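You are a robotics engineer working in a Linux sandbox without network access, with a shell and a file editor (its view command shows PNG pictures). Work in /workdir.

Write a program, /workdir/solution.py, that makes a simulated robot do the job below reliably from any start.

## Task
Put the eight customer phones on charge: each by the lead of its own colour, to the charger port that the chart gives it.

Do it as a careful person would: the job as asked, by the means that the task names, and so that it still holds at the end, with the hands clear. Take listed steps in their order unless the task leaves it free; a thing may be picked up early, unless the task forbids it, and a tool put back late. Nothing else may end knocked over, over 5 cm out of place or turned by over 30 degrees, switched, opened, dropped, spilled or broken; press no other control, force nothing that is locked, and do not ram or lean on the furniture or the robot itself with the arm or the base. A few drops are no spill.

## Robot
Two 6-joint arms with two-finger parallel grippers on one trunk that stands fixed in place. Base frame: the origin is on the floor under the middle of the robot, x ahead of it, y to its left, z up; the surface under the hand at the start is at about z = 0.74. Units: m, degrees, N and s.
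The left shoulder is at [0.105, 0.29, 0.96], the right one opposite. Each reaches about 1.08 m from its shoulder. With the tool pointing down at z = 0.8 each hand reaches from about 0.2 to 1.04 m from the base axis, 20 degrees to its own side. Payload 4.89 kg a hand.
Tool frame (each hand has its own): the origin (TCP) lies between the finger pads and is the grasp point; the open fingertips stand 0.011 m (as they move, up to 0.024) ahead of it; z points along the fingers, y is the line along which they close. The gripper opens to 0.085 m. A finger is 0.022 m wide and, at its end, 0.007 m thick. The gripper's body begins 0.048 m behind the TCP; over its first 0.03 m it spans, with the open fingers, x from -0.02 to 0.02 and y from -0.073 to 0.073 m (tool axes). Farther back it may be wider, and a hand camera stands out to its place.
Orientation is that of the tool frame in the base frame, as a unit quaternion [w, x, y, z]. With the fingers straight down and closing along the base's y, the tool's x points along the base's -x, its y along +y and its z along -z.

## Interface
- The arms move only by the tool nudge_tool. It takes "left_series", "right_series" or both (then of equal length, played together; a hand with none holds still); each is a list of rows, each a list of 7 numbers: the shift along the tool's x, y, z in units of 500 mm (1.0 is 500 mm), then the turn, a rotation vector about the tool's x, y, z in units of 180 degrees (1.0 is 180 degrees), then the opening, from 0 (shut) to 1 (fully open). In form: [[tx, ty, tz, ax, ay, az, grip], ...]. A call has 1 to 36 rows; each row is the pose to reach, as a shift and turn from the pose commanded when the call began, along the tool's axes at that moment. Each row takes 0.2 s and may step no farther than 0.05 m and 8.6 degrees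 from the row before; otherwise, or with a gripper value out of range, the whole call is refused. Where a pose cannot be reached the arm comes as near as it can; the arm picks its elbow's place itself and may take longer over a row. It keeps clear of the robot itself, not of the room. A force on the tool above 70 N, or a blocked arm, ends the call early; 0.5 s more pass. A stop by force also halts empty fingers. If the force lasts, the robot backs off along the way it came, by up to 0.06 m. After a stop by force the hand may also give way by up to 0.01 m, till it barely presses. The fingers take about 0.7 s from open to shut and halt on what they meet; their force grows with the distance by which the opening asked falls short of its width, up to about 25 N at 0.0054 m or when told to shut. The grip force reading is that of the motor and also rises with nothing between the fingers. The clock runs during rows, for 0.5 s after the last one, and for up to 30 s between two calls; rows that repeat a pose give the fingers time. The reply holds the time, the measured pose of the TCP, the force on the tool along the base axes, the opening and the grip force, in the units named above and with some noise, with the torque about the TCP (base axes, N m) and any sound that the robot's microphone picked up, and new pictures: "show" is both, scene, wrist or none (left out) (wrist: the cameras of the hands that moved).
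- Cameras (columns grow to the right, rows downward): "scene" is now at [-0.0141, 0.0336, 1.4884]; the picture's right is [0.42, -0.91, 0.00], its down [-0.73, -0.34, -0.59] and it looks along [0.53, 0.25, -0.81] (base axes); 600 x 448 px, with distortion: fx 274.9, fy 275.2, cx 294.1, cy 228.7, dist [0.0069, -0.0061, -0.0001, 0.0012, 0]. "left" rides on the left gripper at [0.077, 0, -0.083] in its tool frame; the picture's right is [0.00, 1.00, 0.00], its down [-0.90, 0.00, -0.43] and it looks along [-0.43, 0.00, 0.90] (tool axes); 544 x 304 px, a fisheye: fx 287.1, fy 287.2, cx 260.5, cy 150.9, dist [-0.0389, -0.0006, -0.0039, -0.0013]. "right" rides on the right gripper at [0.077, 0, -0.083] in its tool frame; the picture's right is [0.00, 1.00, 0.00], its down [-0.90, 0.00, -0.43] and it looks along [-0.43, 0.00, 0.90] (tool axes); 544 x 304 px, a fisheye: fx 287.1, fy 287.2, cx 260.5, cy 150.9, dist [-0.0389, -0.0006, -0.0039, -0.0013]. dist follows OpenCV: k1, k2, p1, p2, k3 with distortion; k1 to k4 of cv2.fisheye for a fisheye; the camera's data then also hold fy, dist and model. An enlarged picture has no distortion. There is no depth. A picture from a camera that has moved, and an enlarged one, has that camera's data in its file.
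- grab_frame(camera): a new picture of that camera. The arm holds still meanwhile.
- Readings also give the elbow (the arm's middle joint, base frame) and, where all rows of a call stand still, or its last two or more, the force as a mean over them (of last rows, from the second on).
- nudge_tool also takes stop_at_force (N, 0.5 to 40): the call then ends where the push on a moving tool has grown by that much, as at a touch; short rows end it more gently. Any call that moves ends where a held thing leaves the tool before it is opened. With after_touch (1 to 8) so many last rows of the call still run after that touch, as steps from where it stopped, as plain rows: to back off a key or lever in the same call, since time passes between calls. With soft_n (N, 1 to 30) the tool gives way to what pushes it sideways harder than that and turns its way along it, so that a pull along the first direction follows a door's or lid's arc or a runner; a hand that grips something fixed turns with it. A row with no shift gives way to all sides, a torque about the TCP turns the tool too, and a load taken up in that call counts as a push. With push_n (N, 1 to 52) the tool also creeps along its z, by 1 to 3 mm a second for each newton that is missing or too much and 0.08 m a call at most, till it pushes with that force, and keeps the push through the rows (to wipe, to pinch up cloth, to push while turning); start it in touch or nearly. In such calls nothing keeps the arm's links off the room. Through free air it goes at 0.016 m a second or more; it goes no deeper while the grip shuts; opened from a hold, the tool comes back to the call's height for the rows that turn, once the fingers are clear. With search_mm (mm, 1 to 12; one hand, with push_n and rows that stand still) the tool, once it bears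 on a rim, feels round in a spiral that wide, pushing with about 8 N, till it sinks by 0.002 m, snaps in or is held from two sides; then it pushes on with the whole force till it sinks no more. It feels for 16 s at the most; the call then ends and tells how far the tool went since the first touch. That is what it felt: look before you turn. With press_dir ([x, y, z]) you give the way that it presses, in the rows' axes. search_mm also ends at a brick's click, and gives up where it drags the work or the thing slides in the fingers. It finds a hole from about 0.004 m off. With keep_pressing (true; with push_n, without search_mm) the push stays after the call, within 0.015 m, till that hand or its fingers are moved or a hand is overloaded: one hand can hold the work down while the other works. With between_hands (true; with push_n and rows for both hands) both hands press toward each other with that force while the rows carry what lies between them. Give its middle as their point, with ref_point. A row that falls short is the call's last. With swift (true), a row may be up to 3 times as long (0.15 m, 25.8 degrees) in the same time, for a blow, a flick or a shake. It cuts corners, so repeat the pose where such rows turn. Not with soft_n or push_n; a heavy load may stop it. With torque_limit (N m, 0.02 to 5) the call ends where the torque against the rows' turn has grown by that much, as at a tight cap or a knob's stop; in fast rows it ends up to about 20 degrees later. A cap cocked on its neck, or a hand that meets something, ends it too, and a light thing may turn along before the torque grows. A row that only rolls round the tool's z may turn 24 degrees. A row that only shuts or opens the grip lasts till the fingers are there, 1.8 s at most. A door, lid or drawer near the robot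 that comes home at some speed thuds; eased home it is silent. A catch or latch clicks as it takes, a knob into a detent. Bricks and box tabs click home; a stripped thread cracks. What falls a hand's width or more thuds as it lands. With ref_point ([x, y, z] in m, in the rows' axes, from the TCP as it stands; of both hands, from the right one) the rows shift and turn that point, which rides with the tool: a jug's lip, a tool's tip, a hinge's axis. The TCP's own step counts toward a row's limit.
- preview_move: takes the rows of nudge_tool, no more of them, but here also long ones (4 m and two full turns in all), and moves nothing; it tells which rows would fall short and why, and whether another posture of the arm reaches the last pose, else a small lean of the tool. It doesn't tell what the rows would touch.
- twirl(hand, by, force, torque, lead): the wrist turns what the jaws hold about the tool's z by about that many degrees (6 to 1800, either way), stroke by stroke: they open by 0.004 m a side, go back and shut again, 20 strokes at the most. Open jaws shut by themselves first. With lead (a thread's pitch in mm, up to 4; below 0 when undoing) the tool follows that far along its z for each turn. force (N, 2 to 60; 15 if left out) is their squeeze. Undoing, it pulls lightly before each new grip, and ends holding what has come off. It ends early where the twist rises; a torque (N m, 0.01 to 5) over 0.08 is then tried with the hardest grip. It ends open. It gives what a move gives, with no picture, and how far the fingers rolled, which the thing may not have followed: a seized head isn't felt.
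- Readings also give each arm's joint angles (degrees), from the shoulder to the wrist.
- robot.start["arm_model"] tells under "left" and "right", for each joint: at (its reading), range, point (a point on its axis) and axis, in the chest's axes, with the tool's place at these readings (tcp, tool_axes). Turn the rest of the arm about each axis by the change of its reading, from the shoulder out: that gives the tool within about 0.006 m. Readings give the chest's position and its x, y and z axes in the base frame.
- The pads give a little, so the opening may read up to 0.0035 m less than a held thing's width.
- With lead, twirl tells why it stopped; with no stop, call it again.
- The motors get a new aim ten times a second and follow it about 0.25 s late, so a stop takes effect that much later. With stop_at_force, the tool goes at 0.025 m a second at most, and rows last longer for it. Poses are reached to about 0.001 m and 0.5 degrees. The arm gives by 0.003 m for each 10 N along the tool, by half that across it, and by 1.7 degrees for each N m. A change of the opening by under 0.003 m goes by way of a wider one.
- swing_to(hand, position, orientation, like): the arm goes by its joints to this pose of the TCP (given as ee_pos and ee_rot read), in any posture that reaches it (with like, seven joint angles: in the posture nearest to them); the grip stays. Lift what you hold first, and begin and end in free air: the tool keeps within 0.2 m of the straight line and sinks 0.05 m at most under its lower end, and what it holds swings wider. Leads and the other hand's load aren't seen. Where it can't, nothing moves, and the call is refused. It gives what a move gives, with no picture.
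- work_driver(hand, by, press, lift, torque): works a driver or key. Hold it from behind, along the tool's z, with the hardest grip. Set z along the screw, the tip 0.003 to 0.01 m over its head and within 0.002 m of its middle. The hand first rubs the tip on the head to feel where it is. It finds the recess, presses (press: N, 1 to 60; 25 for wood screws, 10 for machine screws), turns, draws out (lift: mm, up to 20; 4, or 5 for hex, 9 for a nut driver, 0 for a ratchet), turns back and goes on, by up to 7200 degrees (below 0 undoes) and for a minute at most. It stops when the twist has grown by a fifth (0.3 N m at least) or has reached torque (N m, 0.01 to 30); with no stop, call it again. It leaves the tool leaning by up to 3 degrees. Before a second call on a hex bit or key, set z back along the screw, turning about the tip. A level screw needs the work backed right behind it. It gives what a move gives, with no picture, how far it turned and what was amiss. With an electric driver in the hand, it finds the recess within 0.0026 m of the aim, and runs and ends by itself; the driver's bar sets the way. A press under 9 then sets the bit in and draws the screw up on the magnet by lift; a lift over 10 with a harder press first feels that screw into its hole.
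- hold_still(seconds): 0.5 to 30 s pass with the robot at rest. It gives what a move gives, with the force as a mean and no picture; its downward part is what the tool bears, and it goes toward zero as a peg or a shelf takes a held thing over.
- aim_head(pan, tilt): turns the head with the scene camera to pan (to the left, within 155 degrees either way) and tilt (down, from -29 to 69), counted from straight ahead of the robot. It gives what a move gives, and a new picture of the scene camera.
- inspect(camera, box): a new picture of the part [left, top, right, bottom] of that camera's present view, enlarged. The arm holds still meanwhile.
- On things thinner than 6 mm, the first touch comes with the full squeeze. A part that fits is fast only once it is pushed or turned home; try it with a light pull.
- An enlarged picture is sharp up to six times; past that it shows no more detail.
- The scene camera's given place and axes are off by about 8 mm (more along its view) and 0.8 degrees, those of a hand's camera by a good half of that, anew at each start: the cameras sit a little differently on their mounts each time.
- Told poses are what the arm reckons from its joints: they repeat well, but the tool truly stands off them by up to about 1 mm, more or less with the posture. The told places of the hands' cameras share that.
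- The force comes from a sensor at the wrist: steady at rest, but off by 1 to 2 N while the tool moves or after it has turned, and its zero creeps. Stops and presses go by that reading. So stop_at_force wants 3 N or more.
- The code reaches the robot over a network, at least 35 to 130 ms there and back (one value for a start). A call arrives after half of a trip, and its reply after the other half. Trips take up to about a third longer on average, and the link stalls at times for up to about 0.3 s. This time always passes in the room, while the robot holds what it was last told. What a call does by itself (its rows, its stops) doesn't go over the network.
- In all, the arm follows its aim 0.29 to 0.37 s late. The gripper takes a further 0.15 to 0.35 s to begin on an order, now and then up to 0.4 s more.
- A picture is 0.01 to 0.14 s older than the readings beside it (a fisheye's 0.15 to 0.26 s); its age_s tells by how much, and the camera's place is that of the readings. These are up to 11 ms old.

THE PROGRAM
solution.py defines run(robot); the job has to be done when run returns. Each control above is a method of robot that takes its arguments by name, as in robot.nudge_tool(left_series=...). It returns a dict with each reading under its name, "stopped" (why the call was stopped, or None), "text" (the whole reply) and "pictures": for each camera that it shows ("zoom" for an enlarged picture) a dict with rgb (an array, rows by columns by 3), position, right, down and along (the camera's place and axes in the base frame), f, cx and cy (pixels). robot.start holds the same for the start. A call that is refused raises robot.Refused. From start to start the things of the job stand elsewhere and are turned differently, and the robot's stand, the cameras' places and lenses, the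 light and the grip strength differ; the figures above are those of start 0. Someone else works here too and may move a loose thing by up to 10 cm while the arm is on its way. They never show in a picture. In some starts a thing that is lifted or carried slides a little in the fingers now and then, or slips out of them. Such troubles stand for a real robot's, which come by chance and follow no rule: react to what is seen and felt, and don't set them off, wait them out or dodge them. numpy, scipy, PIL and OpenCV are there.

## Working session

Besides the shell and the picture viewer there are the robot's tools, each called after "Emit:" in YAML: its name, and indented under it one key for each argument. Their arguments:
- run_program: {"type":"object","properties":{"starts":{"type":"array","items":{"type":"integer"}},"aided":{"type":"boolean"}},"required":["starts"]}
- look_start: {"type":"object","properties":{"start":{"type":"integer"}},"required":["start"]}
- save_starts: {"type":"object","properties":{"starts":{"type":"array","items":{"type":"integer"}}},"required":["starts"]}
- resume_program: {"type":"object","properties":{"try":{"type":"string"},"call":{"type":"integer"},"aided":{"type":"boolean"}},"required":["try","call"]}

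Start 0 reads:
clock: 0.0
left_ee_pos: [0.3974, 0.3952, 1.1008]
left_ee_rot: [0.0, -0.001, 1.0, 0.0]
left_wrist_force: [0.0, 0.0, 0.0]
left_wrist_torque: [0.0, 0.0, 0.0]
left_gripper_width: 0.0851
left_grip_force: 0.0
left_joint angles: [-19.1, -25.3, 0.0, 115.5, 90.2, 90.0, -19.1]
left_elbow: [-0.1089, 0.354, 1.3442]
right_ee_pos: [0.56, 0.0226, 1.0371]
right_ee_rot: [-0.001, 0.0, 1.0, 0.0]
right_wrist_force: [0.0, 0.0, 0.0]
right_wrist_torque: [0.0, 0.0, 0.0]
right_gripper_width: 0.0851
right_grip_force: 0.2
right_joint angles: [29.9, 23.4, 0.0, 77.0, 100.3, 89.9, 29.9]
right_elbow: [0.2028, -0.33, 1.3499]
chest position: [0.0001, 0.0001, 0.96]
chest axes: [[1.0, 0.0, 0.0], [0.0, 1.0, 0.0], [0.0, 0.0, 1.0]]
head pan, tilt: [25.0, 54.0]
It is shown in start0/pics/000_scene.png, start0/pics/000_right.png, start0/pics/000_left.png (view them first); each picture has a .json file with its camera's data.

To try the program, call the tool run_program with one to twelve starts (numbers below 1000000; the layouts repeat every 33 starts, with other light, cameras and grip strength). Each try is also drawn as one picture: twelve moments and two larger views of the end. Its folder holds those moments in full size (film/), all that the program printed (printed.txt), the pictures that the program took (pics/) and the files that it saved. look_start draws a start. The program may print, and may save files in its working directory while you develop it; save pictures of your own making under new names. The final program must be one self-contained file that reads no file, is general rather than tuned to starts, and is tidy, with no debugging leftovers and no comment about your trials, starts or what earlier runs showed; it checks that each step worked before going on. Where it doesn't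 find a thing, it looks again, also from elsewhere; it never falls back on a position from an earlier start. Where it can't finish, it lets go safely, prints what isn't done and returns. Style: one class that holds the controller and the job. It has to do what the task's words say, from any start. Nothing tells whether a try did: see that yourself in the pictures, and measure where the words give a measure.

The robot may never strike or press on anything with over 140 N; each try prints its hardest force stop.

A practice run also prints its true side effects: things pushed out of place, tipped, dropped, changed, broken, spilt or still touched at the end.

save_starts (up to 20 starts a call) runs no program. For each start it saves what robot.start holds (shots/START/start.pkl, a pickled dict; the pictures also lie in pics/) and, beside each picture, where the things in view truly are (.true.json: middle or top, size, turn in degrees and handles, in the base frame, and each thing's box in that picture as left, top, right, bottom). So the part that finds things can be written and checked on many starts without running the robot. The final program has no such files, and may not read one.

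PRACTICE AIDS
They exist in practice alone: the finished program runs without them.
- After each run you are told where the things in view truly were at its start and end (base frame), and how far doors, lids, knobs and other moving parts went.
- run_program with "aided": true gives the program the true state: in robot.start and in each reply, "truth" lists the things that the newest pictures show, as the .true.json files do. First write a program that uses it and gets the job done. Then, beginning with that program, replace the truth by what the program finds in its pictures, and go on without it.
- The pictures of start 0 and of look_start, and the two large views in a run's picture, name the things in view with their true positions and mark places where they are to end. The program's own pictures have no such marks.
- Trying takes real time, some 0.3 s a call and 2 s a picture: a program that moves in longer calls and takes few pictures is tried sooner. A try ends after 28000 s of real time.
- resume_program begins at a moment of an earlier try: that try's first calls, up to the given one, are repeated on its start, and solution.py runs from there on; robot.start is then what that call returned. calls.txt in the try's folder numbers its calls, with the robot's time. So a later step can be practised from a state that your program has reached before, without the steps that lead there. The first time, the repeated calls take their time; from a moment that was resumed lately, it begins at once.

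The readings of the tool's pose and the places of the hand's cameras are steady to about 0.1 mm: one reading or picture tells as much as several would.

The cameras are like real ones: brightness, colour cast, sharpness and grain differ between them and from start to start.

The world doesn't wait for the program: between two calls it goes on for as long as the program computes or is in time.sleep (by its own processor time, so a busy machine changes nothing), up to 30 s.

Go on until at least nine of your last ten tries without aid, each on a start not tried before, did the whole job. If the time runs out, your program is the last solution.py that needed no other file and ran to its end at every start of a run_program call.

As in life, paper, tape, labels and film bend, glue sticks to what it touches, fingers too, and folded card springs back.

```bash
cd /workdir; ls -laR . | head -50; cat start0/pics/*.json; nproc; free -g; python3 -c "import cv2, scipy, numpy, sys; print(cv2.__version__, scipy.__version__, numpy.__version__, sys.version)"
```

```text
.:
total 16
drwxr-xr-x  4 agent agent 4096 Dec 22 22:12 .
drwxr-xr-x 22 root  root  4096 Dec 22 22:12 ..
drwxr-xr-x  2 agent agent 4096 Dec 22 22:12 pics
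drwxr-xr-x  3 agent agent 4096 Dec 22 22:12 start0

./pics:
total 8
drwxr-xr-x 2 agent agent 4096 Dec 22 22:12 .
drwxr-xr-x 4 agent agent 4096 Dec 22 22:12 ..

./start0:
total 12
drwxr-xr-x 3 agent agent 4096 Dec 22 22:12 .
drwxr-xr-x 4 agent agent 4096 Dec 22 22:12 ..
drwxr-xr-x 2 agent agent 4096 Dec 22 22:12 pics

./start0/pics:
total 956
drwxr-xr-x 2 agent agent   4096 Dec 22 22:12 .
drwxr-xr-x 3 agent agent   4096 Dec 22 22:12 ..
-rw-r--r-- 1 agent agent    272 Jan  1  1970 000_left.json
-rw-r--r-- 1 agent agent 240053 Jan  1  1970 000_left.png
-rw-r--r-- 1 agent agent    273 Jan  1  1970 000_right.json
-rw-r--r-- 1 agent agent 283225 Jan  1  1970 000_right.png
-rw-r--r-- 1 agent agent    276 Jan  1  1970 000_scene.json
-rw-r--r-- 1 agent agent 427763 Jan  1  1970 000_scene.png
{"position": [0.3204, 0.3953, 1.1839], "right": [-0.0021, 1.0, 0.0003], "down": [0.903, 0.0018, 0.4297], "along": [0.4297, 0.0012, -0.903], "f": 287.1, "cx": 260.5, "cy": 150.9, "fy": 287.2, "dist": [-0.0389, -0.0006, -0.0039, -0.0013], "model": "fisheye", "age_s": 0.163}{"position": [0.4838, 0.0231, 1.1208], "right": [-0.0015, 1.0, 0.0007], "down": [0.9038, 0.001, 0.4278], "along": [0.4278, 0.0012, -0.9038], "f": 287.1, "cx": 260.5, "cy": 150.9, "fy": 287.2, "dist": [-0.0389, -0.0006, -0.0039, -0.0013], "model": "fisheye", "age_s": 0.206}{"position": [-0.0141, 0.0336, 1.4884], "right": [0.4233, -0.906, 0.0], "down": [-0.7327, -0.3423, -0.5882], "along": [0.5329, 0.249, -0.8087], "f": 274.9, "cx": 294.1, "cy": 228.7, "fy": 275.2, "dist": [0.0069, -0.0061, -0.0001, 0.0012, 0], "model": "radial", "age_s": 0.026}2
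               total        used        free      shared  buff/cache   available
Mem:               3           0           3           0           0           3
Swap:              0           0           0
4.12.0 1.16.1 2.3.5 3.13.15 (main, Aug  5 2026, 12:25:43) [GCC 15.3.0]
```

View /workdir/start0/pics/000_scene.png

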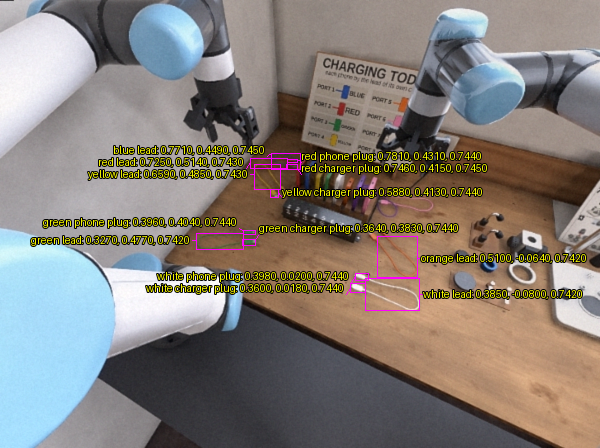

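View /workdir/start0/pics/000_right.png

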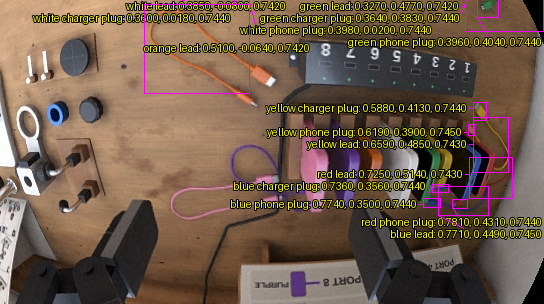

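View /workdir/start0/pics/000_left.png

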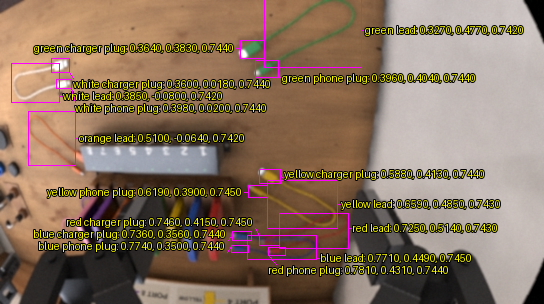

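Emit:
save_starts:
  starts: [0,1,2,3,4,5,6,7,8,9,10,11,12,13,14,15,16,17,18,19]

```text
shots/0: start.pkl, pics/000_scene.true.json, pics/000_right.true.json, pics/000_left.true.json
shots/1: start.pkl, pics/000_scene.true.json, pics/000_right.true.json, pics/000_left.true.json
shots/2: start.pkl, pics/000_scene.true.json, pics/000_right.true.json, pics/000_left.true.json
shots/3: start.pkl, pics/000_scene.true.json, pics/000_right.true.json, pics/000_left.true.json
shots/4: start.pkl, pics/000_scene.true.json, pics/000_right.true.json, pics/000_left.true.json
shots/5: start.pkl, pics/000_scene.true.json, pics/000_right.true.json, pics/000_left.true.json
shots/6: start.pkl, pics/000_scene.true.json, pics/000_right.true.json, pics/000_left.true.json
shots/7: start.pkl, pics/000_scene.true.json, pics/000_right.true.json, pics/000_left.true.json
shots/8: start.pkl, pics/000_scene.true.json, pics/000_right.true.json, pics/000_left.true.json
shots/9: start.pkl, pics/000_scene.true.json, pics/000_right.true.json, pics/000_left.true.json
shots/10: start.pkl, pics/000_scene.true.json, pics/000_right.true.json, pics/000_left.true.json
shots/11: start.pkl, pics/000_scene.true.json, pics/000_right.true.json, pics/000_left.true.json
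shots/12: start.pkl, pics/000_scene.true.json, pics/000_right.true.json, pics/000_left.true.json
shots/13: start.pkl, pics/000_scene.true.json, pics/000_right.true.json, pics/000_left.true.json
shots/14: start.pkl, pics/000_scene.true.json, pics/000_right.true.json, pics/000_left.true.json
shots/15: start.pkl, pics/000_scene.true.json, pics/000_right.true.json, pics/000_left.true.json
shots/16: start.pkl, pics/000_scene.true.json, pics/000_right.true.json, pics/000_left.true.json
shots/17: start.pkl, pics/000_scene.true.json, pics/000_right.true.json, pics/000_left.true.json
shots/18: start.pkl, pics/000_scene.true.json, pics/000_right.true.json, pics/000_left.true.json
shots/19: start.pkl, pics/000_scene.true.json, pics/000_right.true.json, pics/000_left.true.json
```

```bash
cd /workdir; ls -R shots/0; cat shots/0/pics/*.true.json
```

```text
shots/0:
pics
start.pkl

shots/0/pics:
000_left.json
000_left.png
000_left.true.json
000_right.json
000_right.png
000_right.true.json
000_scene.json
000_scene.png
000_scene.true.json
{"time_s": 0.0, "things": [{"name": "red lead", "centre": [0.725, 0.514, 0.743], "corners": [[0.685, 0.563, 0.742], [0.738, 0.434, 0.744], [0.774, 0.448, 0.744], [0.724, 0.576, 0.742]], "top_z": 0.745, "box": [279, 213, 348, 248]}, {"name": "red charger plug", "centre": [0.746, 0.415, 0.745], "size": [0.017, 0.009, 0.041], "yaw": 23.0, "tilt": 90, "foot_top_z": [0.74, 0.749], "box": [259, 235, 279, 245]}, {"name": "red phone plug", "centre": [0.781, 0.431, 0.744], "size": [0.008, 0.013, 0.036], "yaw": 79.0, "tilt": 90, "foot_top_z": [0.74, 0.748], "box": [268, 247, 285, 255]}, {"name": "blue lead", "centre": [0.771, 0.449, 0.745], "corners": [[0.74, 0.377, 0.744], [0.777, 0.368, 0.744], [0.801, 0.502, 0.742], [0.76, 0.512, 0.744]], "top_z": 0.752, "box":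 [247, 235, 316, 259]}, {"name": "blue charger plug", "centre": [0.736, 0.356, 0.744], "size": [0.017, 0.009, 0.041], "yaw": -10.0, "tilt": 90, "foot_top_z": [0.74, 0.749], "box": [232, 231, 251, 240]}, {"name": "blue phone plug", "centre": [0.774, 0.35, 0.744], "size": [0.008, 0.013, 0.036], "yaw": 58.0, "tilt": 90, "foot_top_z": [0.74, 0.748], "box": [231, 245, 248, 252]}, {"name": "yellow lead", "centre": [0.659, 0.485, 0.743], "corners": [[0.6, 0.43, 0.744], [0.63, 0.407, 0.745], [0.708, 0.532, 0.744], [0.682, 0.547, 0.746]], "top_z": 0.746, "box": [267, 180, 337, 228]}, {"name": "yellow charger plug", "centre": [0.588, 0.413, 0.744], "size": [0.017, 0.009, 0.041], "yaw": -34.0, "tilt": 90, "foot_top_z": [0.74, 0.749], "box": [259, 169, 280, 183]}, {"name": "yellow phone plug", "centre": [0.619, 0.39, 0.745], "size": [0.01, 0.01, 0.04], "yaw": -33.0, "tilt": 90, "foot_top_z": [0.74, 0.75], "box": [248, 185, 267, 197]}, {"name": "green lead", "centre": [0.327, 0.477, 0.742], "corners": [[0.281, 0.518, 0.742], [0.353, 0.401, 0.744], [0.386, 0.419, 0.744], [0.308, 0.541, 0.742]], "top_z": 0.744, "box": [264, -5, 361, 67]}, {"name": "green charger plug", "centre": [0.364, 0.383, 0.744], "size": [0.017, 0.009, 0.041], "yaw": 33.0, "tilt": 90, "foot_top_z": [0.74, 0.749], "box": [240, 40, 264, 58]}, {"name": "green phone plug", "centre": [0.396, 0.404, 0.744], "size": [0.008, 0.013, 0.036], "yaw": 126.0, "tilt": 90, "foot_top_z": [0.74, 0.748], "box": [255, 60, 278, 77]}, {"name": "white lead", "centre": [0.385, -0.08, 0.742], "corners": [[0.361, -0.002, 0.744], [0.368, -0.144, 0.742], [0.407, -0.137, 0.742], [0.399, 0.002, 0.744]], "top_z": 0.744, "box": [11, 63, 59, 102]}, {"name": "white charger plug", "centre": [0.36, 0.018, 0.744], "size": [0.017, 0.009, 0.041], "yaw":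 3.0, "tilt": 90, "foot_top_z": [0.74, 0.749], "box": [51, 58, 69, 72]}, {"name": "white phone plug", "centre": [0.398, 0.02, 0.744], "size": [0.008, 0.013, 0.036], "yaw": 85.0, "tilt": 90, "foot_top_z": [0.74, 0.748], "box": [56, 79, 71, 88]}, {"name": "orange lead", "centre": [0.51, -0.064, 0.742], "corners": [[0.459, -0.102, 0.742], [0.494, -0.123, 0.742], [0.572, -0.01, 0.745], [0.541, 0.011, 0.744]], "top_z": 0.745, "box": [28, 111, 75, 165]}]}{"time_s": 0.0, "things": [{"name": "red lead", "centre": [0.725, 0.514, 0.743], "corners": [[0.685, 0.563, 0.742], [0.738, 0.434, 0.744], [0.774, 0.448, 0.744], [0.724, 0.576, 0.742]], "top_z": 0.745, "box": [469, 157, 512, 198]}, {"name": "red charger plug", "centre": [0.746, 0.415, 0.745], "size": [0.017, 0.009, 0.041], "yaw": 23.0, "tilt": 90, "foot_top_z": [0.74, 0.749]}, {"name": "red phone plug", "centre": [0.781, 0.431, 0.744], "size": [0.008, 0.013, 0.036], "yaw": 79.0, "tilt": 90, "foot_top_z": [0.74, 0.748], "box": [452, 199, 467, 208]}, {"name": "blue lead", "centre": [0.771, 0.449, 0.745], "corners": [[0.74, 0.377, 0.744], [0.777, 0.368, 0.744], [0.801, 0.502, 0.742], [0.76, 0.512, 0.744]], "top_z": 0.752, "box": [438, 186, 488, 215]}, {"name": "blue charger plug", "centre": [0.736, 0.356, 0.744], "size": [0.017, 0.009, 0.041], "yaw": -10.0, "tilt": 90, "foot_top_z": [0.74, 0.749], "box": [432, 184, 448, 192]}, {"name": "blue phone plug", "centre": [0.774, 0.35, 0.744], "size": [0.008, 0.013, 0.036], "yaw": 58.0, "tilt": 90, "foot_top_z": [0.74, 0.748], "box": [423, 198, 440, 207]}, {"name": "yellow lead", "centre": [0.659, 0.485, 0.743], "corners": [[0.6, 0.43, 0.744], [0.63, 0.407, 0.745], [0.708, 0.532, 0.744], [0.682, 0.547, 0.746]], "top_z": 0.746, "box": [473, 117, 508, 172]}, {"name": "yellow charger plug",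 "centre": [0.588, 0.413, 0.744], "size": [0.017, 0.009, 0.041], "yaw": -34.0, "tilt": 90, "foot_top_z": [0.74, 0.749], "box": [473, 102, 486, 120]}, {"name": "yellow phone plug", "centre": [0.619, 0.39, 0.745], "size": [0.01, 0.01, 0.04], "yaw": -33.0, "tilt": 90, "foot_top_z": [0.74, 0.75], "box": [468, 124, 474, 135]}, {"name": "green lead", "centre": [0.327, 0.477, 0.742], "corners": [[0.281, 0.518, 0.742], [0.353, 0.401, 0.744], [0.386, 0.419, 0.744], [0.308, 0.541, 0.742]], "top_z": 0.744, "box": [465, -63, 543, 31]}, {"name": "green charger plug", "centre": [0.364, 0.383, 0.744], "size": [0.017, 0.009, 0.041], "yaw": 33.0, "tilt": 90, "foot_top_z": [0.74, 0.749], "box": [466, -29, 493, -1]}, {"name": "green phone plug", "centre": [0.396, 0.404, 0.744], "size": [0.008, 0.013, 0.036], "yaw": 126.0, "tilt": 90, "foot_top_z": [0.74, 0.748], "box": [477, -6, 498, 17]}, {"name": "white lead", "centre": [0.385, -0.08, 0.742], "corners": [[0.361, -0.002, 0.744], [0.368, -0.144, 0.742], [0.407, -0.137, 0.742], [0.399, 0.002, 0.744]], "top_z": 0.744, "box": [126, -64, 242, -11]}, {"name": "white charger plug", "centre": [0.36, 0.018, 0.744], "size": [0.017, 0.009, 0.041], "yaw": 3.0, "tilt": 90, "foot_top_z": [0.74, 0.749], "box": [237, -70, 270, -57]}, {"name": "white phone plug", "centre": [0.398, 0.02, 0.744], "size": [0.008, 0.013, 0.036], "yaw": 85.0, "tilt": 90, "foot_top_z": [0.74, 0.748], "box": [240, -43, 270, -33]}, {"name": "orange lead", "centre": [0.51, -0.064, 0.742], "corners": [[0.459, -0.102, 0.742], [0.494, -0.123, 0.742], [0.572, -0.01, 0.745], [0.541, 0.011, 0.744]], "top_z": 0.745, "box": [144, 4, 249, 93]}]}{"time_s": 0.0, "things": [{"name": "red lead", "centre": [0.725, 0.514, 0.743], "corners": [[0.685, 0.563, 0.742], [0.738, 0.434, 0.744], [0.774,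 0.448, 0.744], [0.724, 0.576, 0.742]], "top_z": 0.745, "box": [250, 158, 287, 168]}, {"name": "red charger plug", "centre": [0.746, 0.415, 0.745], "size": [0.017, 0.009, 0.041], "yaw": 23.0, "tilt": 90, "foot_top_z": [0.74, 0.749], "box": [286, 164, 297, 169]}, {"name": "red phone plug", "centre": [0.781, 0.431, 0.744], "size": [0.008, 0.013, 0.036], "yaw": 79.0, "tilt": 90, "foot_top_z": [0.74, 0.748], "box": [287, 159, 297, 162]}, {"name": "blue lead", "centre": [0.771, 0.449, 0.745], "corners": [[0.74, 0.377, 0.744], [0.777, 0.368, 0.744], [0.801, 0.502, 0.742], [0.76, 0.512, 0.744]], "top_z": 0.752, "box": [271, 153, 300, 169]}, {"name": "blue charger plug", "centre": [0.736, 0.356, 0.744], "size": [0.017, 0.009, 0.041], "yaw": -10.0, "tilt": 90, "foot_top_z": [0.74, 0.749]}, {"name": "blue phone plug", "centre": [0.774, 0.35, 0.744], "size": [0.008, 0.013, 0.036], "yaw": 58.0, "tilt": 90, "foot_top_z": [0.74, 0.748]}, {"name": "yellow lead", "centre": [0.659, 0.485, 0.743], "corners": [[0.6, 0.43, 0.744], [0.63, 0.407, 0.745], [0.708, 0.532, 0.744], [0.682, 0.547, 0.746]], "top_z": 0.746, "box": [254, 164, 280, 189]}, {"name": "yellow charger plug", "centre": [0.588, 0.413, 0.744], "size": [0.017, 0.009, 0.041], "yaw": -34.0, "tilt": 90, "foot_top_z": [0.74, 0.749], "box": [270, 189, 278, 197]}, {"name": "yellow phone plug", "centre": [0.619, 0.39, 0.745], "size": [0.01, 0.01, 0.04], "yaw": -33.0, "tilt": 90, "foot_top_z": [0.74, 0.75]}, {"name": "green lead", "centre": [0.327, 0.477, 0.742], "corners": [[0.281, 0.518, 0.742], [0.353, 0.401, 0.744], [0.386, 0.419, 0.744], [0.308, 0.541, 0.742]], "top_z": 0.744, "box": [196, 233, 243, 249]}, {"name": "green charger plug", "centre": [0.364, 0.383, 0.744], "size": [0.017, 0.009, 0.041], "yaw": 33.0, "tilt": 90, "foot_top_z":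 [0.74, 0.749], "box": [242, 239, 255, 245]}, {"name": "green phone plug", "centre": [0.396, 0.404, 0.744], "size": [0.008, 0.013, 0.036], "yaw": 126.0, "tilt": 90, "foot_top_z": [0.74, 0.748], "box": [243, 230, 255, 234]}, {"name": "white lead", "centre": [0.385, -0.08, 0.742], "corners": [[0.361, -0.002, 0.744], [0.368, -0.144, 0.742], [0.407, -0.137, 0.742], [0.399, 0.002, 0.744]], "top_z": 0.744, "box": [365, 278, 419, 310]}, {"name": "white charger plug", "centre": [0.36, 0.018, 0.744], "size": [0.017, 0.009, 0.041], "yaw": 3.0, "tilt": 90, "foot_top_z": [0.74, 0.749], "box": [350, 283, 365, 292]}, {"name": "white phone plug", "centre": [0.398, 0.02, 0.744], "size": [0.008, 0.013, 0.036], "yaw": 85.0, "tilt": 90, "foot_top_z": [0.74, 0.748], "box": [355, 273, 368, 280]}, {"name": "orange lead", "centre": [0.51, -0.064, 0.742], "corners": [[0.459, -0.102, 0.742], [0.494, -0.123, 0.742], [0.572, -0.01, 0.745], [0.541, 0.011, 0.744]], "top_z": 0.745, "box": [377, 236, 417, 277]}]}
```

```bash
cd /workdir; mkdir -p tmp; cat > tmp/mont.py <<'E'
import sys, cv2, numpy as np
def mont(files, out, cols=2, scale=1.0):
    ims=[cv2.imread(f) if isinstance(f,str) else f for f in files]
    ims=[cv2.resize(i,None,fx=scale,fy=scale,interpolation=cv2.INTER_CUBIC if scale>1 else cv2.INTER_AREA) for i in ims]
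    h=max(i.shape[0] for i in ims); w=max(i.shape[1] for i in ims)
    rows=(len(ims)+cols-1)//cols
    o=np.zeros((rows*h,cols*w,3),np.uint8)
    for k,i in enumerate(ims):
        r,c=divmod(k,cols); o[r*h:r*h+i.shape[0],c*w:c*w+i.shape[1]]=i
    cv2.imwrite(out,o)
if __name__=='__main__':
    mont(sys.argv[4:],sys.argv[1],int(sys.argv[2]),float(sys.argv[3]))
E
python3 tmp/mont.py tmp/a.png 1 2.5 shots/0/pics/000_right.png shots/0/pics/000_left.png
python3 tmp/mont.py tmp/b.png 3 1 shots/{0,1,2,3,4,5,6,7,8}/pics/000_scene.png
python3 -c "
import pickle
d=pickle.load(open('shots/0/start.pkl','rb'))
for k,v in d.items():
    if k!='pictures': print(k,v)
print(d['pictures']['left'].keys())
"
```

```text
stopped None
text clock: 0.0
left_ee_pos: [0.3974, 0.3952, 1.1008]
left_ee_rot: [0.0, -0.001, 1.0, 0.0]
left_wrist_force: [0.0, 0.0, 0.0]
left_wrist_torque: [0.0, 0.0, 0.0]
left_gripper_width: 0.0851
left_grip_force: 0.0
left_joint angles: [-19.1, -25.3, 0.0, 115.5, 90.2, 90.0, -19.1]
left_elbow: [-0.1089, 0.354, 1.3442]
right_ee_pos: [0.56, 0.0226, 1.0371]
right_ee_rot: [-0.001, 0.0, 1.0, 0.0]
right_wrist_force: [0.0, 0.0, 0.0]
right_wrist_torque: [0.0, 0.0, 0.0]
right_gripper_width: 0.0851
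right_grip_force: 0.2
right_joint angles: [29.9, 23.4, 0.0, 77.0, 100.3, 89.9, 29.9]
right_elbow: [0.2028, -0.33, 1.3499]
chest position: [0.0001, 0.0001, 0.96]
chest axes: [[1.0, 0.0, 0.0], [0.0, 1.0, 0.0], [0.0, 0.0, 1.0]]
head pan, tilt: [25.0, 54.0]
clock 0.0
left_ee_pos [0.3974, 0.3952, 1.1008]
left_ee_rot [0.0, -0.001, 1.0, 0.0]
left_wrist_force [0.0, 0.0, 0.0]
left_wrist_torque [0.0, 0.0, 0.0]
left_gripper_width 0.0851
left_grip_force 0.0
left_joint angles [-19.1, -25.3, 0.0, 115.5, 90.2, 90.0, -19.1]
left_elbow [-0.1089, 0.354, 1.3442]
right_ee_pos [0.56, 0.0226, 1.0371]
right_ee_rot [-0.001, 0.0, 1.0, 0.0]
right_wrist_force [0.0, 0.0, 0.0]
right_wrist_torque [0.0, 0.0, 0.0]
right_gripper_width 0.0851
right_grip_force 0.2
right_joint angles [29.9, 23.4, 0.0, 77.0, 100.3, 89.9, 29.9]
right_elbow [0.2028, -0.33, 1.3499]
chest position [0.0001, 0.0001, 0.96]
chest axes [[1.0, 0.0, 0.0], [0.0, 1.0, 0.0], [0.0, 0.0, 1.0]]
head pan, tilt [25.0, 54.0]
arm_model {'left': {'at': [-19.13, -25.25, 0.0, 115.46, 90.23, 89.99, -19.05], 'range': [[-170.0, 170.0], [-95.0, 112.0], [0.0, 0.0], [2.0, 164.0], [-66.0, 273.0], [-170.0, 170.0], [-175.0, 175.0]], 'point': [[0.06, 0.42, 0.0], [0.1052, 0.2896, 0.0], [0.1052, 0.2896, 0.0], [-0.109, 0.354, 0.3844], [0.2614, 0.4824, 0.3829], [0.303, 0.3624, 0.3829], [0.3975, 0.3952, 0.283]], 'axis': [[0.0, 0.0, -1.0], [-0.3277, 0.9448, 0.0], [0.0, 0.0, 0.0], [-0.3277, 0.9448, 0.0], [0.3277, -0.9448, 0.0], [0.9448, 0.3277, 0.0002], [-0.0003, 0.0002, 1.0]], 'slides': [False, False, False, False, False, False, False], 'tcp': [0.3975, 0.3952, 0.1409], 'tool_axes': [[-1.0, -0.0013, -0.0003], [-0.0013, 1.0, -0.0002], [0.0003, -0.0002, -1.0]]}, 'right': {'at': [29.91, 23.4, 0.0, 76.98, 100.33, 89.94, 29.88], 'range': [[-170.0, 170.0], [-95.0, 112.0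], [0.0, 0.0], [2.0, 164.0], [-66.0, 273.0], [-170.0, 170.0], [-175.0, 175.0]], 'point': [[0.06, -0.42, 0.0], [-0.0088, -0.3004, 0.0], [-0.0088, -0.3004, 0.0], [0.2028, -0.3298, 0.39], [0.5371, -0.1375, 0.3194], [0.4737, -0.0274, 0.3194], [0.5603, 0.0225, 0.2193]], 'axis': [[0.0, 0.0, 1.0], [-0.4987, 0.8668, 0.0], [0.0, 0.0, 0.0], [-0.4987, 0.8668, 0.0], [0.4987, -0.8668, 0.0], [-0.8668, -0.4987, 0.001], [-0.0015, 0.0005, -1.0]], 'slides': [False, False, False, False, False, False, False], 'tcp': [0.5601, 0.0226, 0.0772], 'tool_axes': [[-1.0, -0.0005, 0.0015], [-0.0005, 1.0, 0.0005], [-0.0015, 0.0005, -1.0]]}}
dict_keys(['position', 'right', 'down', 'along', 'f', 'cx', 'cy', 'fy', 'dist', 'model', 'age_s', 'rgb'])
```

View /workdir/tmp/a.png

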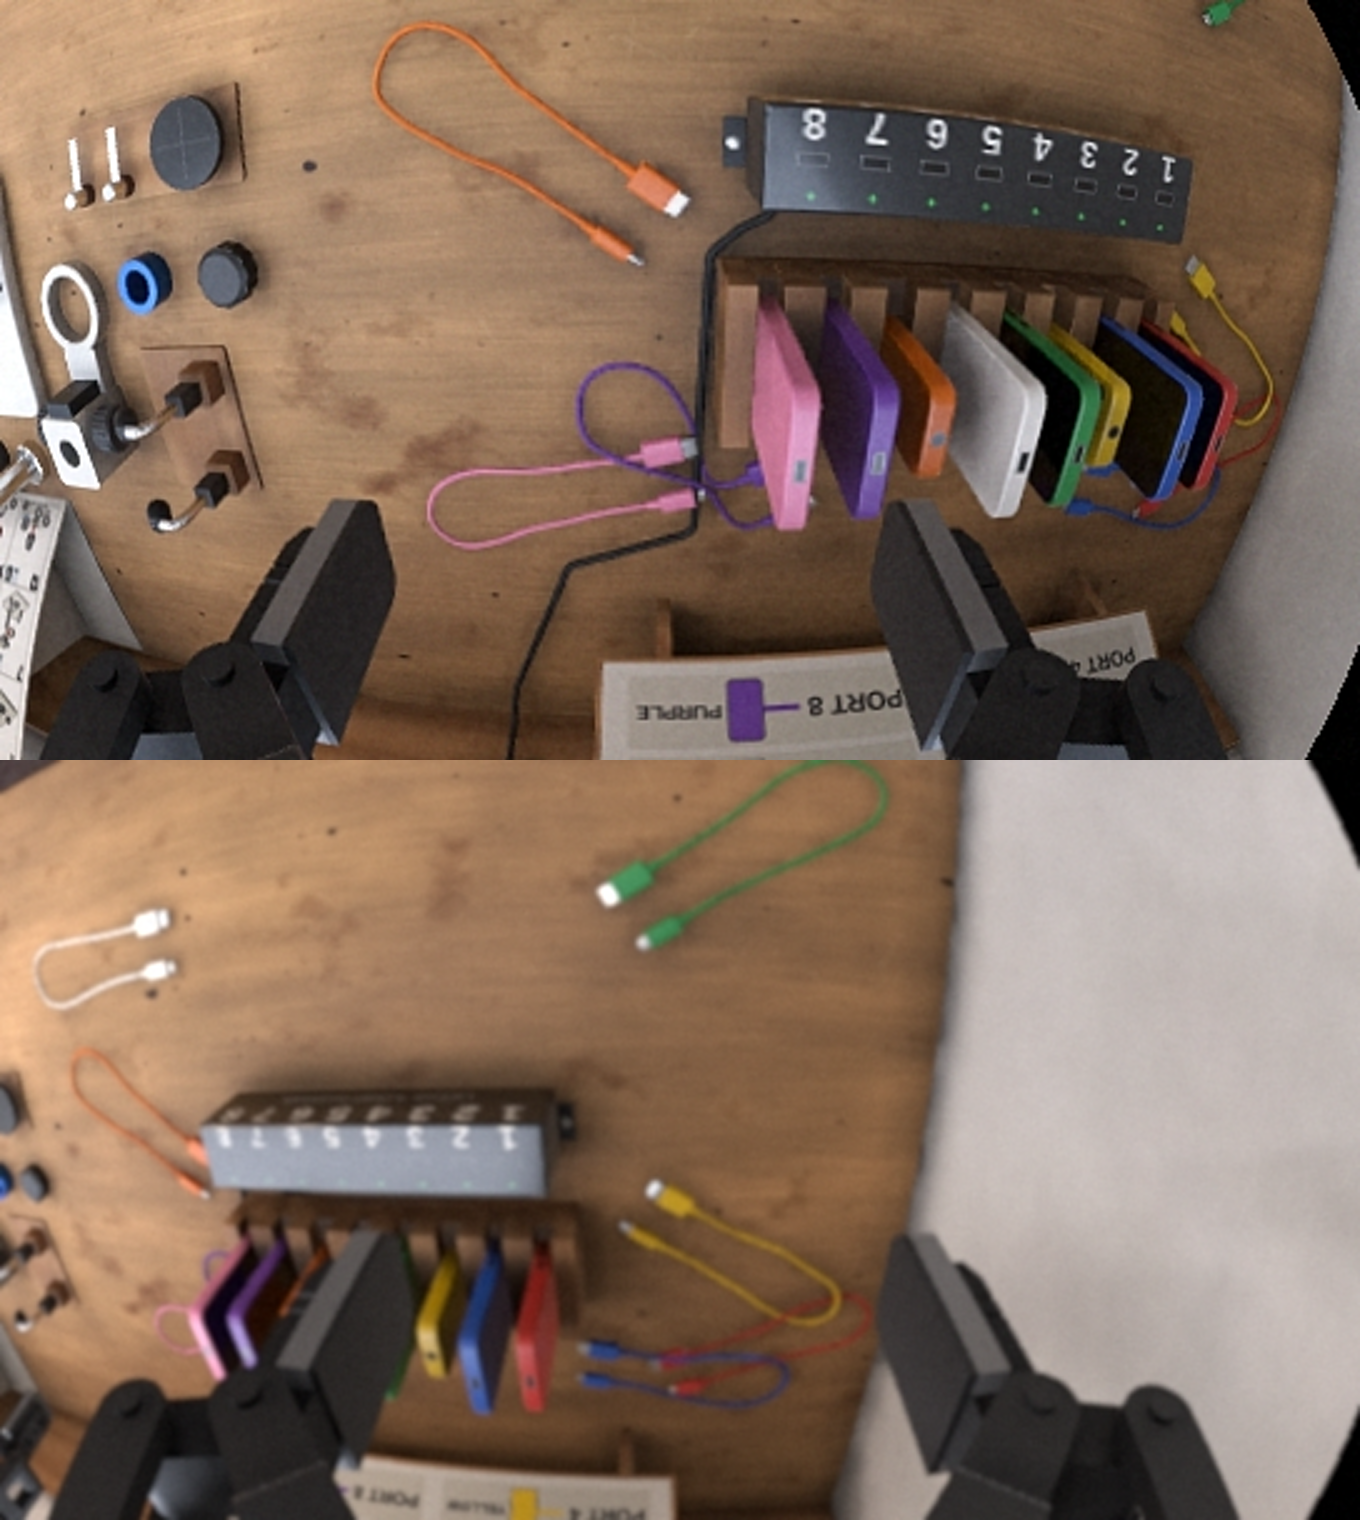

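View /workdir/tmp/b.png

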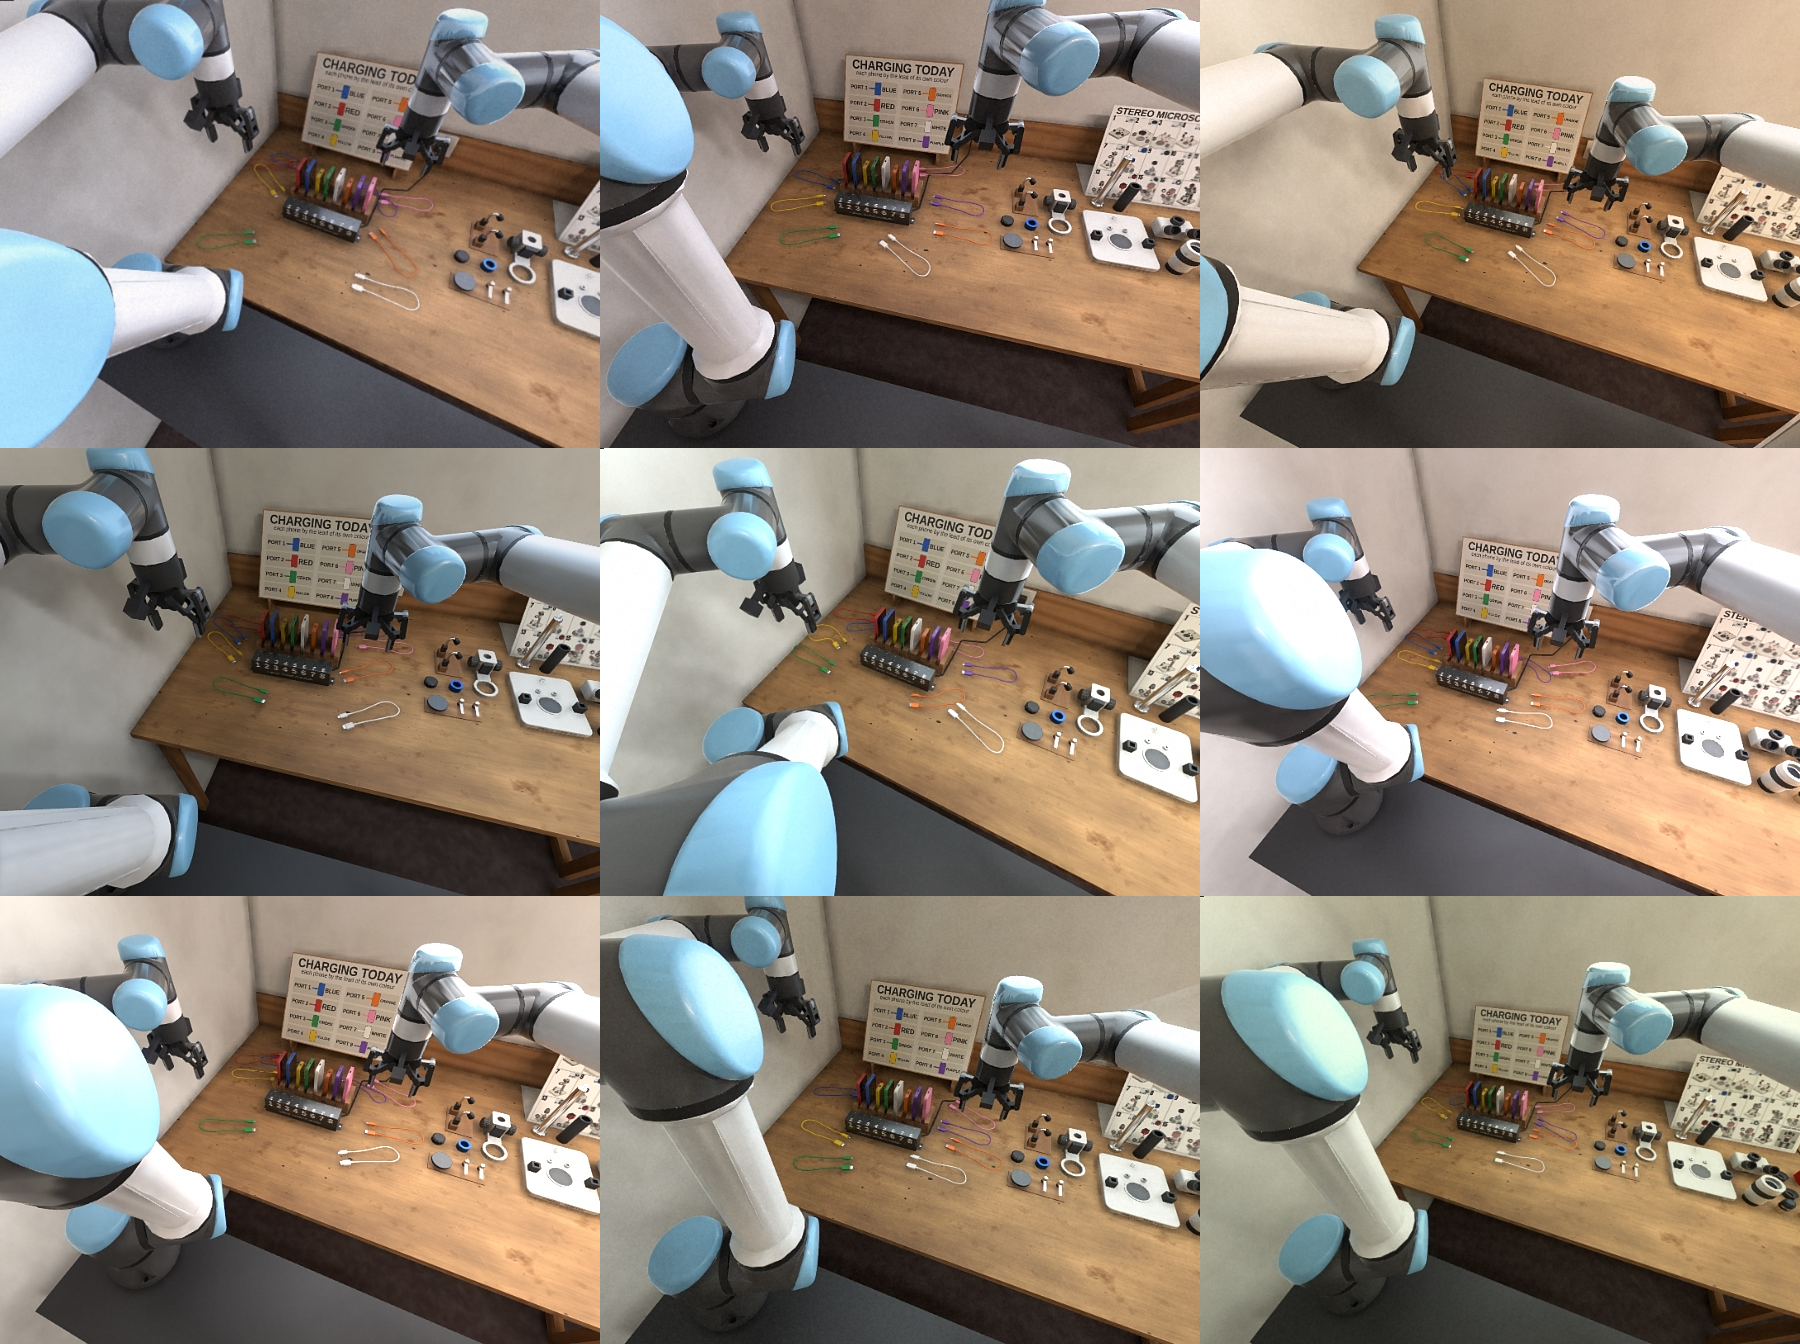

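Emit:
save_starts:
  starts: [20,21,22,23,24,25,26,27,28,29,30,31,32]

```text
shots/20: start.pkl, pics/000_scene.true.json, pics/000_right.true.json, pics/000_left.true.json
shots/21: start.pkl, pics/000_scene.true.json, pics/000_right.true.json, pics/000_left.true.json
shots/22: start.pkl, pics/000_scene.true.json, pics/000_right.true.json, pics/000_left.true.json
shots/23: start.pkl, pics/000_scene.true.json, pics/000_right.true.json, pics/000_left.true.json
shots/24: start.pkl, pics/000_scene.true.json, pics/000_right.true.json, pics/000_left.true.json
shots/25: start.pkl, pics/000_scene.true.json, pics/000_right.true.json, pics/000_left.true.json
shots/26: start.pkl, pics/000_scene.true.json, pics/000_right.true.json, pics/000_left.true.json
shots/27: start.pkl, pics/000_scene.true.json, pics/000_right.true.json, pics/000_left.true.json
shots/28: start.pkl, pics/000_scene.true.json, pics/000_right.true.json, pics/000_left.true.json
shots/29: start.pkl, pics/000_scene.true.json, pics/000_right.true.json, pics/000_left.true.json
shots/30: start.pkl, pics/000_scene.true.json, pics/000_right.true.json, pics/000_left.true.json
shots/31: start.pkl, pics/000_scene.true.json, pics/000_right.true.json, pics/000_left.true.json
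shots/32: start.pkl, pics/000_scene.true.json, pics/000_right.true.json, pics/000_left.true.json
```

```bash
cd /workdir; python3 - <<'E'
import json,glob,pickle
names=set()
for s in range(33):
    T={}
    for f in glob.glob(f'shots/{s}/pics/*.true.json'):
        for t in json.load(open(f))['things']: T[t['name']]=t
    names|=set(T)
    d=pickle.load(open(f'shots/{s}/start.pkl','rb'))
    print(s,len(T),d['left_ee_pos'],d['right_ee_pos'],d['left_joint angles'][:2],d['right_joint angles'][:2],d['head pan, tilt'],d['chest position'], [round(d['pictures'][c]['f']) for c in ('left','right','scene')])
print(sorted(names))
S={}
for s in range(33):
    for f in glob.glob(f'shots/{s}/pics/*.true.json'):
        for t in json.load(open(f))['things']:
            if 'size' in t: S.setdefault(t['name'],set()).add(tuple(t['size']))
for k,v in sorted(S.items()): print(k,v)
E
```

```text
0 16 [0.3974, 0.3952, 1.1008] [0.56, 0.0226, 1.0371] [-19.1, -25.3] [29.9, 23.4] [25.0, 54.0] [0.0001, 0.0001, 0.96] [287, 287, 275]
1 16 [0.5904, 0.4676, 1.0264] [0.56, -0.0306, 1.0941] [-19.7, 5.5] [25.7, 17.5] [13.4, 48.5] [-0.0001, 0.0, 0.9599] [287, 287, 299]
2 16 [0.4506, 0.3339, 1.0913] [0.5574, -0.0614, 1.0078] [-7.2, -15.6] [23.2, 16.9] [17.3, 49.7] [-0.0, -0.0001, 0.9601] [287, 287, 264]
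3 16 [0.4213, 0.3695, 1.1061] [0.5608, -0.0069, 1.0225] [-13.5, -21.0] [27.7, 21.3] [13.3, 47.4] [0.0001, 0.0, 0.9599] [287, 287, 311]
4 16 [0.3196, 0.461, 1.0715] [0.4697, 0.0675, 1.0813] [-39.6, -38.6] [37.8, 18.2] [27.2, 52.5] [-0.0002, -0.0, 0.9601] [287, 287, 281]
5 16 [0.4407, 0.5452, 1.0346] [0.4728, 0.0404, 1.0786] [-37.8, -13.9] [35.6, 15.7] [21.5, 49.2] [0.0, 0.0, 0.96] [287, 287, 265]
6 16 [0.438, 0.5136, 1.0077] [0.5602, 0.008, 1.0184] [-34.0, -14.6] [28.8, 22.6] [21.8, 49.1] [0.0, 0.0, 0.9601] [287, 287, 294]
7 16 [0.601, 0.5347, 1.1025] [0.5596, 0.014, 1.0146] [-26.0, 6.3] [29.3, 23.2] [20.3, 46.6] [0.0, 0.0002, 0.96] [287, 287, 297]
8 16 [0.5809, 0.5445, 1.0978] [0.5602, 0.0114, 1.0816] [-27.9, 3.9] [29.0, 21.5] [19.2, 44.5] [0.0, -0.0001, 0.9603] [287, 287, 248]
9 16 [0.5065, 0.4453, 1.0824] [0.5601, -0.0232, 1.0292] [-20.6, -8.3] [26.3, 19.6] [20.1, 50.8] [0.0001, 0.0001, 0.9599] [287, 287, 258]
10 16 [0.3983, 0.5132, 1.0145] [0.4652, 0.0913, 1.0286] [-37.8, -21.3] [39.8, 21.5] [22.5, 50.9] [0.0, -0.0001, 0.96] [287, 287, 266]
11 16 [0.4657, 0.4488, 1.0335] [0.4736, -0.0162, 1.099] [-23.3, -13.0] [30.9, 9.8] [17.5, 51.8] [0.0, -0.0001, 0.96] [287, 287, 275]
12 16 [0.3858, 0.5192, 1.0909] [0.5593, 0.0436, 1.0216] [-40.1, -24.9] [31.6, 25.7] [19.8, 46.2] [0.0001, 0.0, 0.9598] [287, 287, 270]
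13 16 [0.508, 0.4719, 1.0579] [0.4718, 0.0435, 1.0157] [-23.9, -7.2] [35.9, 17.6] [21.7, 48.7] [-0.0001, 0.0, 0.9599] [287, 287, 295]
14 16 [0.4675, 0.4185, 1.0073] [0.5566, -0.0631, 1.0949] [-19.0, -11.7] [23.0, 14.4] [22.1, 53.9] [-0.0001, 0.0001, 0.96] [287, 287, 293]
15 16 [0.3641, 0.4258, 1.0127] [0.5606, 0.0062, 1.007] [-27.3, -29.9] [28.7, 22.9] [24.0, 52.5] [-0.0001, 0.0001, 0.96] [287, 287, 295]
16 16 [0.4513, 0.433, 1.0274] [0.5583, -0.0544, 1.0364] [-21.9, -15.2] [23.8, 16.6] [15.3, 40.3] [-0.0001, 0.0, 0.9601] [287, 287, 262]
17 16 [0.4173, 0.4945, 1.0914] [0.4723, -0.0423, 1.1004] [-33.3, -20.9] [28.6, 7.2] [14.0, 48.1] [0.0001, -0.0, 0.96] [287, 287, 309]
18 16 [0.4033, 0.5359, 1.0238] [0.4719, 0.0477, 1.0925] [-40.4, -19.8] [36.3, 16.1] [17.8, 53.3] [-0.0, 0.0, 0.9599] [287, 287, 275]
19 16 [0.4878, 0.4163, 1.0856] [0.5521, -0.0962, 1.0823] [-17.8, -11.2] [20.2, 11.6] [14.7, 48.1] [0.0001, 0.0, 0.9601] [287, 287, 263]
20 16 [0.3357, 0.4491, 1.0295] [0.5597, 0.0148, 1.0871] [-34.9, -35.7] [29.3, 21.7] [25.2, 47.6] [0.0, 0.0001, 0.96] [287, 287, 278]
21 16 [0.4241, 0.6403, 1.0491] [0.4692, 0.0685, 1.1048] [-49.5, -10.6] [37.9, 18.0] [29.3, 51.7] [0.0001, 0.0, 0.96] [287, 287, 246]
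22 16 [0.4622, 0.4032, 1.098] [0.5601, -0.016, 1.0689] [-17.1, -15.2] [26.9, 19.2] [7.9, 47.0] [-0.0, 0.0001, 0.96] [287, 287, 238]
23 16 [0.4787, 0.6099, 1.0439] [0.469, 0.0705, 1.0936] [-41.3, -5.4] [38.1, 18.3] [22.3, 46.3] [-0.0, 0.0001, 0.9599] [287, 287, 303]
24 16 [0.407, 0.386, 1.0762] [0.5603, -0.0153, 1.0408] [-17.0, -23.4] [26.9, 19.9] [10.6, 38.8] [-0.0002, 0.0001, 0.9601] [287, 287, 275]
25 16 [0.4397, 0.3477, 1.1062] [0.556, -0.0704, 1.0621] [-9.5, -17.7] [22.4, 14.4] [14.8, 54.7] [-0.0, -0.0001, 0.96] [287, 287, 258]
26 16 [0.4193, 0.3727, 1.0498] [0.5578, -0.0568, 1.0412] [-14.2, -20.7] [23.6, 16.2] [12.9, 50.7] [-0.0001, -0.0001, 0.96] [287, 287, 295]
27 16 [0.423, 0.4182, 1.0764] [0.5604, -0.0077, 1.0124] [-21.4, -21.1] [27.6, 21.5] [23.5, 51.5] [0.0001, 0.0, 0.9598] [287, 287, 258]
28 16 [0.3984, 0.3945, 1.0685] [0.5593, -0.037, 1.0844] [-18.9, -24.8] [25.2, 17.1] [15.4, 49.3] [0.0001, 0.0001, 0.9602] [287, 287, 271]
29 16 [0.3786, 0.5247, 1.0906] [0.4662, 0.0881, 1.0586] [-41.7, -25.7] [39.5, 20.4] [25.3, 48.9] [0.0002, 0.0, 0.96] [287, 287, 297]
30 16 [0.4212, 0.3699, 1.0731] [0.5605, -0.0194, 1.0551] [-13.7, -20.7] [26.6, 19.2] [17.4, 51.3] [0.0, 0.0, 0.96] [287, 287, 319]
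31 16 [0.4053, 0.5039, 1.1023] [0.5578, 0.0576, 1.0403] [-35.8, -22.5] [32.6, 26.4] [21.6, 49.6] [0.0, 0.0, 0.96] [287, 287, 256]
32 16 [0.3217, 0.4585, 1.0027] [0.5601, 0.0032, 1.0049] [-38.9, -37.8] [28.4, 22.7] [21.0, 49.5] [-0.0001, 0.0, 0.96] [287, 287, 246]
['blue charger plug', 'blue lead', 'blue phone plug', 'green charger plug', 'green lead', 'green phone plug', 'orange charger plug', 'orange lead', 'orange phone plug', 'red charger plug', 'red lead', 'red phone plug', 'white charger plug', 'white lead', 'white phone plug', 'yellow charger plug', 'yellow lead', 'yellow phone plug']
blue charger plug {(0.017, 0.009, 0.041)}
blue phone plug {(0.008, 0.013, 0.036)}
green charger plug {(0.017, 0.009, 0.041)}
green phone plug {(0.008, 0.013, 0.036)}
orange charger plug {(0.017, 0.009, 0.041)}
orange phone plug {(0.01, 0.01, 0.04)}
red charger plug {(0.017, 0.009, 0.041)}
red phone plug {(0.008, 0.013, 0.036)}
white charger plug {(0.017, 0.009, 0.041)}
white phone plug {(0.008, 0.013, 0.036)}
yellow charger plug {(0.017, 0.009, 0.041)}
yellow phone plug {(0.01, 0.01, 0.04)}
```

```bash
cd /workdir; cat > tmp/base.py <<'E'
import numpy as np, pickle, time
from scipy.spatial.transform import Rotation as Rot
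def Rz(d): return Rot.from_euler('z',d,degrees=True).as_matrix()
def Ry(d): return Rot.from_euler('y',d,degrees=True).as_matrix()
def Rx(d): return Rot.from_euler('x',d,degrees=True).as_matrix()
DOWN=np.diag([-1.,1,-1])
class B:
    def __init__(s,robot):
        s.r=robot; s.last=robot.start; s.n=0
        s.grip={h:min(1,robot.start[h+'_gripper_width']/0.085) for h in ('left','right')}
        s.t0=time.time()
    def pose(s,h):
        q=s.last[h+'_ee_rot']; return np.array(s.last[h+'_ee_pos']),Rot.from_quat([*q[1:],q[0]]).as_matrix()
    def move(s,h,p=None,R=None,grip=None,step=0.04,hold=0,**kw):
        p0,R0=s.pose(h)
        p=p0 if p is None else np.array(p,float); R=R0 if R is None else R
        if grip is not None: s.grip[h]=grip
        d=R0.T@(p-p0); w=Rot.from_matrix(R0.T@R).as_rotvec()
        n=int(max(1,np.ceil(np.linalg.norm(d)/step),np.ceil(np.degrees(np.linalg.norm(w))/8)))
        rows=[[*(d*k/n/0.5),*(w*k/n/np.pi),s.grip[h]] for k in range(1,n+1)]
        rows+= [rows[-1]]*hold
        rows=[[float(x) for x in r] for r in rows]
        t=time.time(); c=s.last['clock']
        s.last=s.r.nudge_tool(**{h+'_series':rows},**kw)
        p1,R1=s.pose(h)
        print('move',h,np.round(p,4),'err',np.round((p1-p)*1000,1),round(np.degrees(Rot.from_matrix(R1.T@R).magnitude()),2),'F',s.last[h+'_wrist_force'],'w',s.last[h+'_gripper_width'],s.last['stopped'],'sim',round(s.last['clock']-c,1),'real',round(time.time()-t,1),s.last[h+'_joint angles'])
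        return s.last
    def save(s,name,pic):
        pickle.dump(pic,open(name+'.pkl','wb'))
    def grab(s,cam,name):
        t=time.time()
        r=s.r.grab_frame(camera=cam); pic=r['pictures'][cam]; s.save(name,pic); print('grab',name,round(time.time()-t,1)); return pic
    def zoom(s,cam,box,name):
        t=time.time()
        r=s.r.inspect(camera=cam,box=[int(b) for b in box]); pic=r['pictures']['zoom']; s.save(name,pic)
        print('zoom',name,round(time.time()-t,1),pic['rgb'].shape,{k:v for k,v in pic.items() if k!='rgb'}); return pic
E
cat tmp/base.py > solution.py; cat >> solution.py <<'E'
def run(robot):
    b=B(robot)
    b.move('left',[0.40,0.50,1.10])
    b.move('right',[0.60,0.20,0.98],DOWN,hold=2)
    print(b.last['text'])
    b.grab('right','r0')
    r=robot.grab_frame(camera='right'); print(r['text'], r.keys())
    b.zoom('right',[160,0,360,112],'z0')
    b.zoom('right',[215,20,305,70],'z1')
    b.zoom('right',[215,100,305,190],'z2')
    b.zoom('right',[0,0,544,304],'z3')
    b.move('right',[0.70,0.20,0.95],DOWN,hold=2)
    b.grab('right','r1')
    b.zoom('right',[60,0,260,112],'z4')
    b.zoom('right',[260,0,460,112],'z5')
    b.move('right',[0.55,0.20,0.85],DOWN,hold=2)
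    b.grab('right','r2')
    b.zoom('right',[160,80,360,192],'z6')
    b.move('right',[0.40,0.0,0.80],DOWN,hold=2)
    b.grab('right','r3')
    b.zoom('right',[200,80,400,192],'z7')
    b.move('right',[0.40,-0.2,1.0],DOWN,hold=2)
    b.grab('scene','s0')
    b.zoom('scene',[290,40,490,190],'z8')
    b.zoom('scene',[180,130,440,324],'z9')
E
```

```text
(no output)
```

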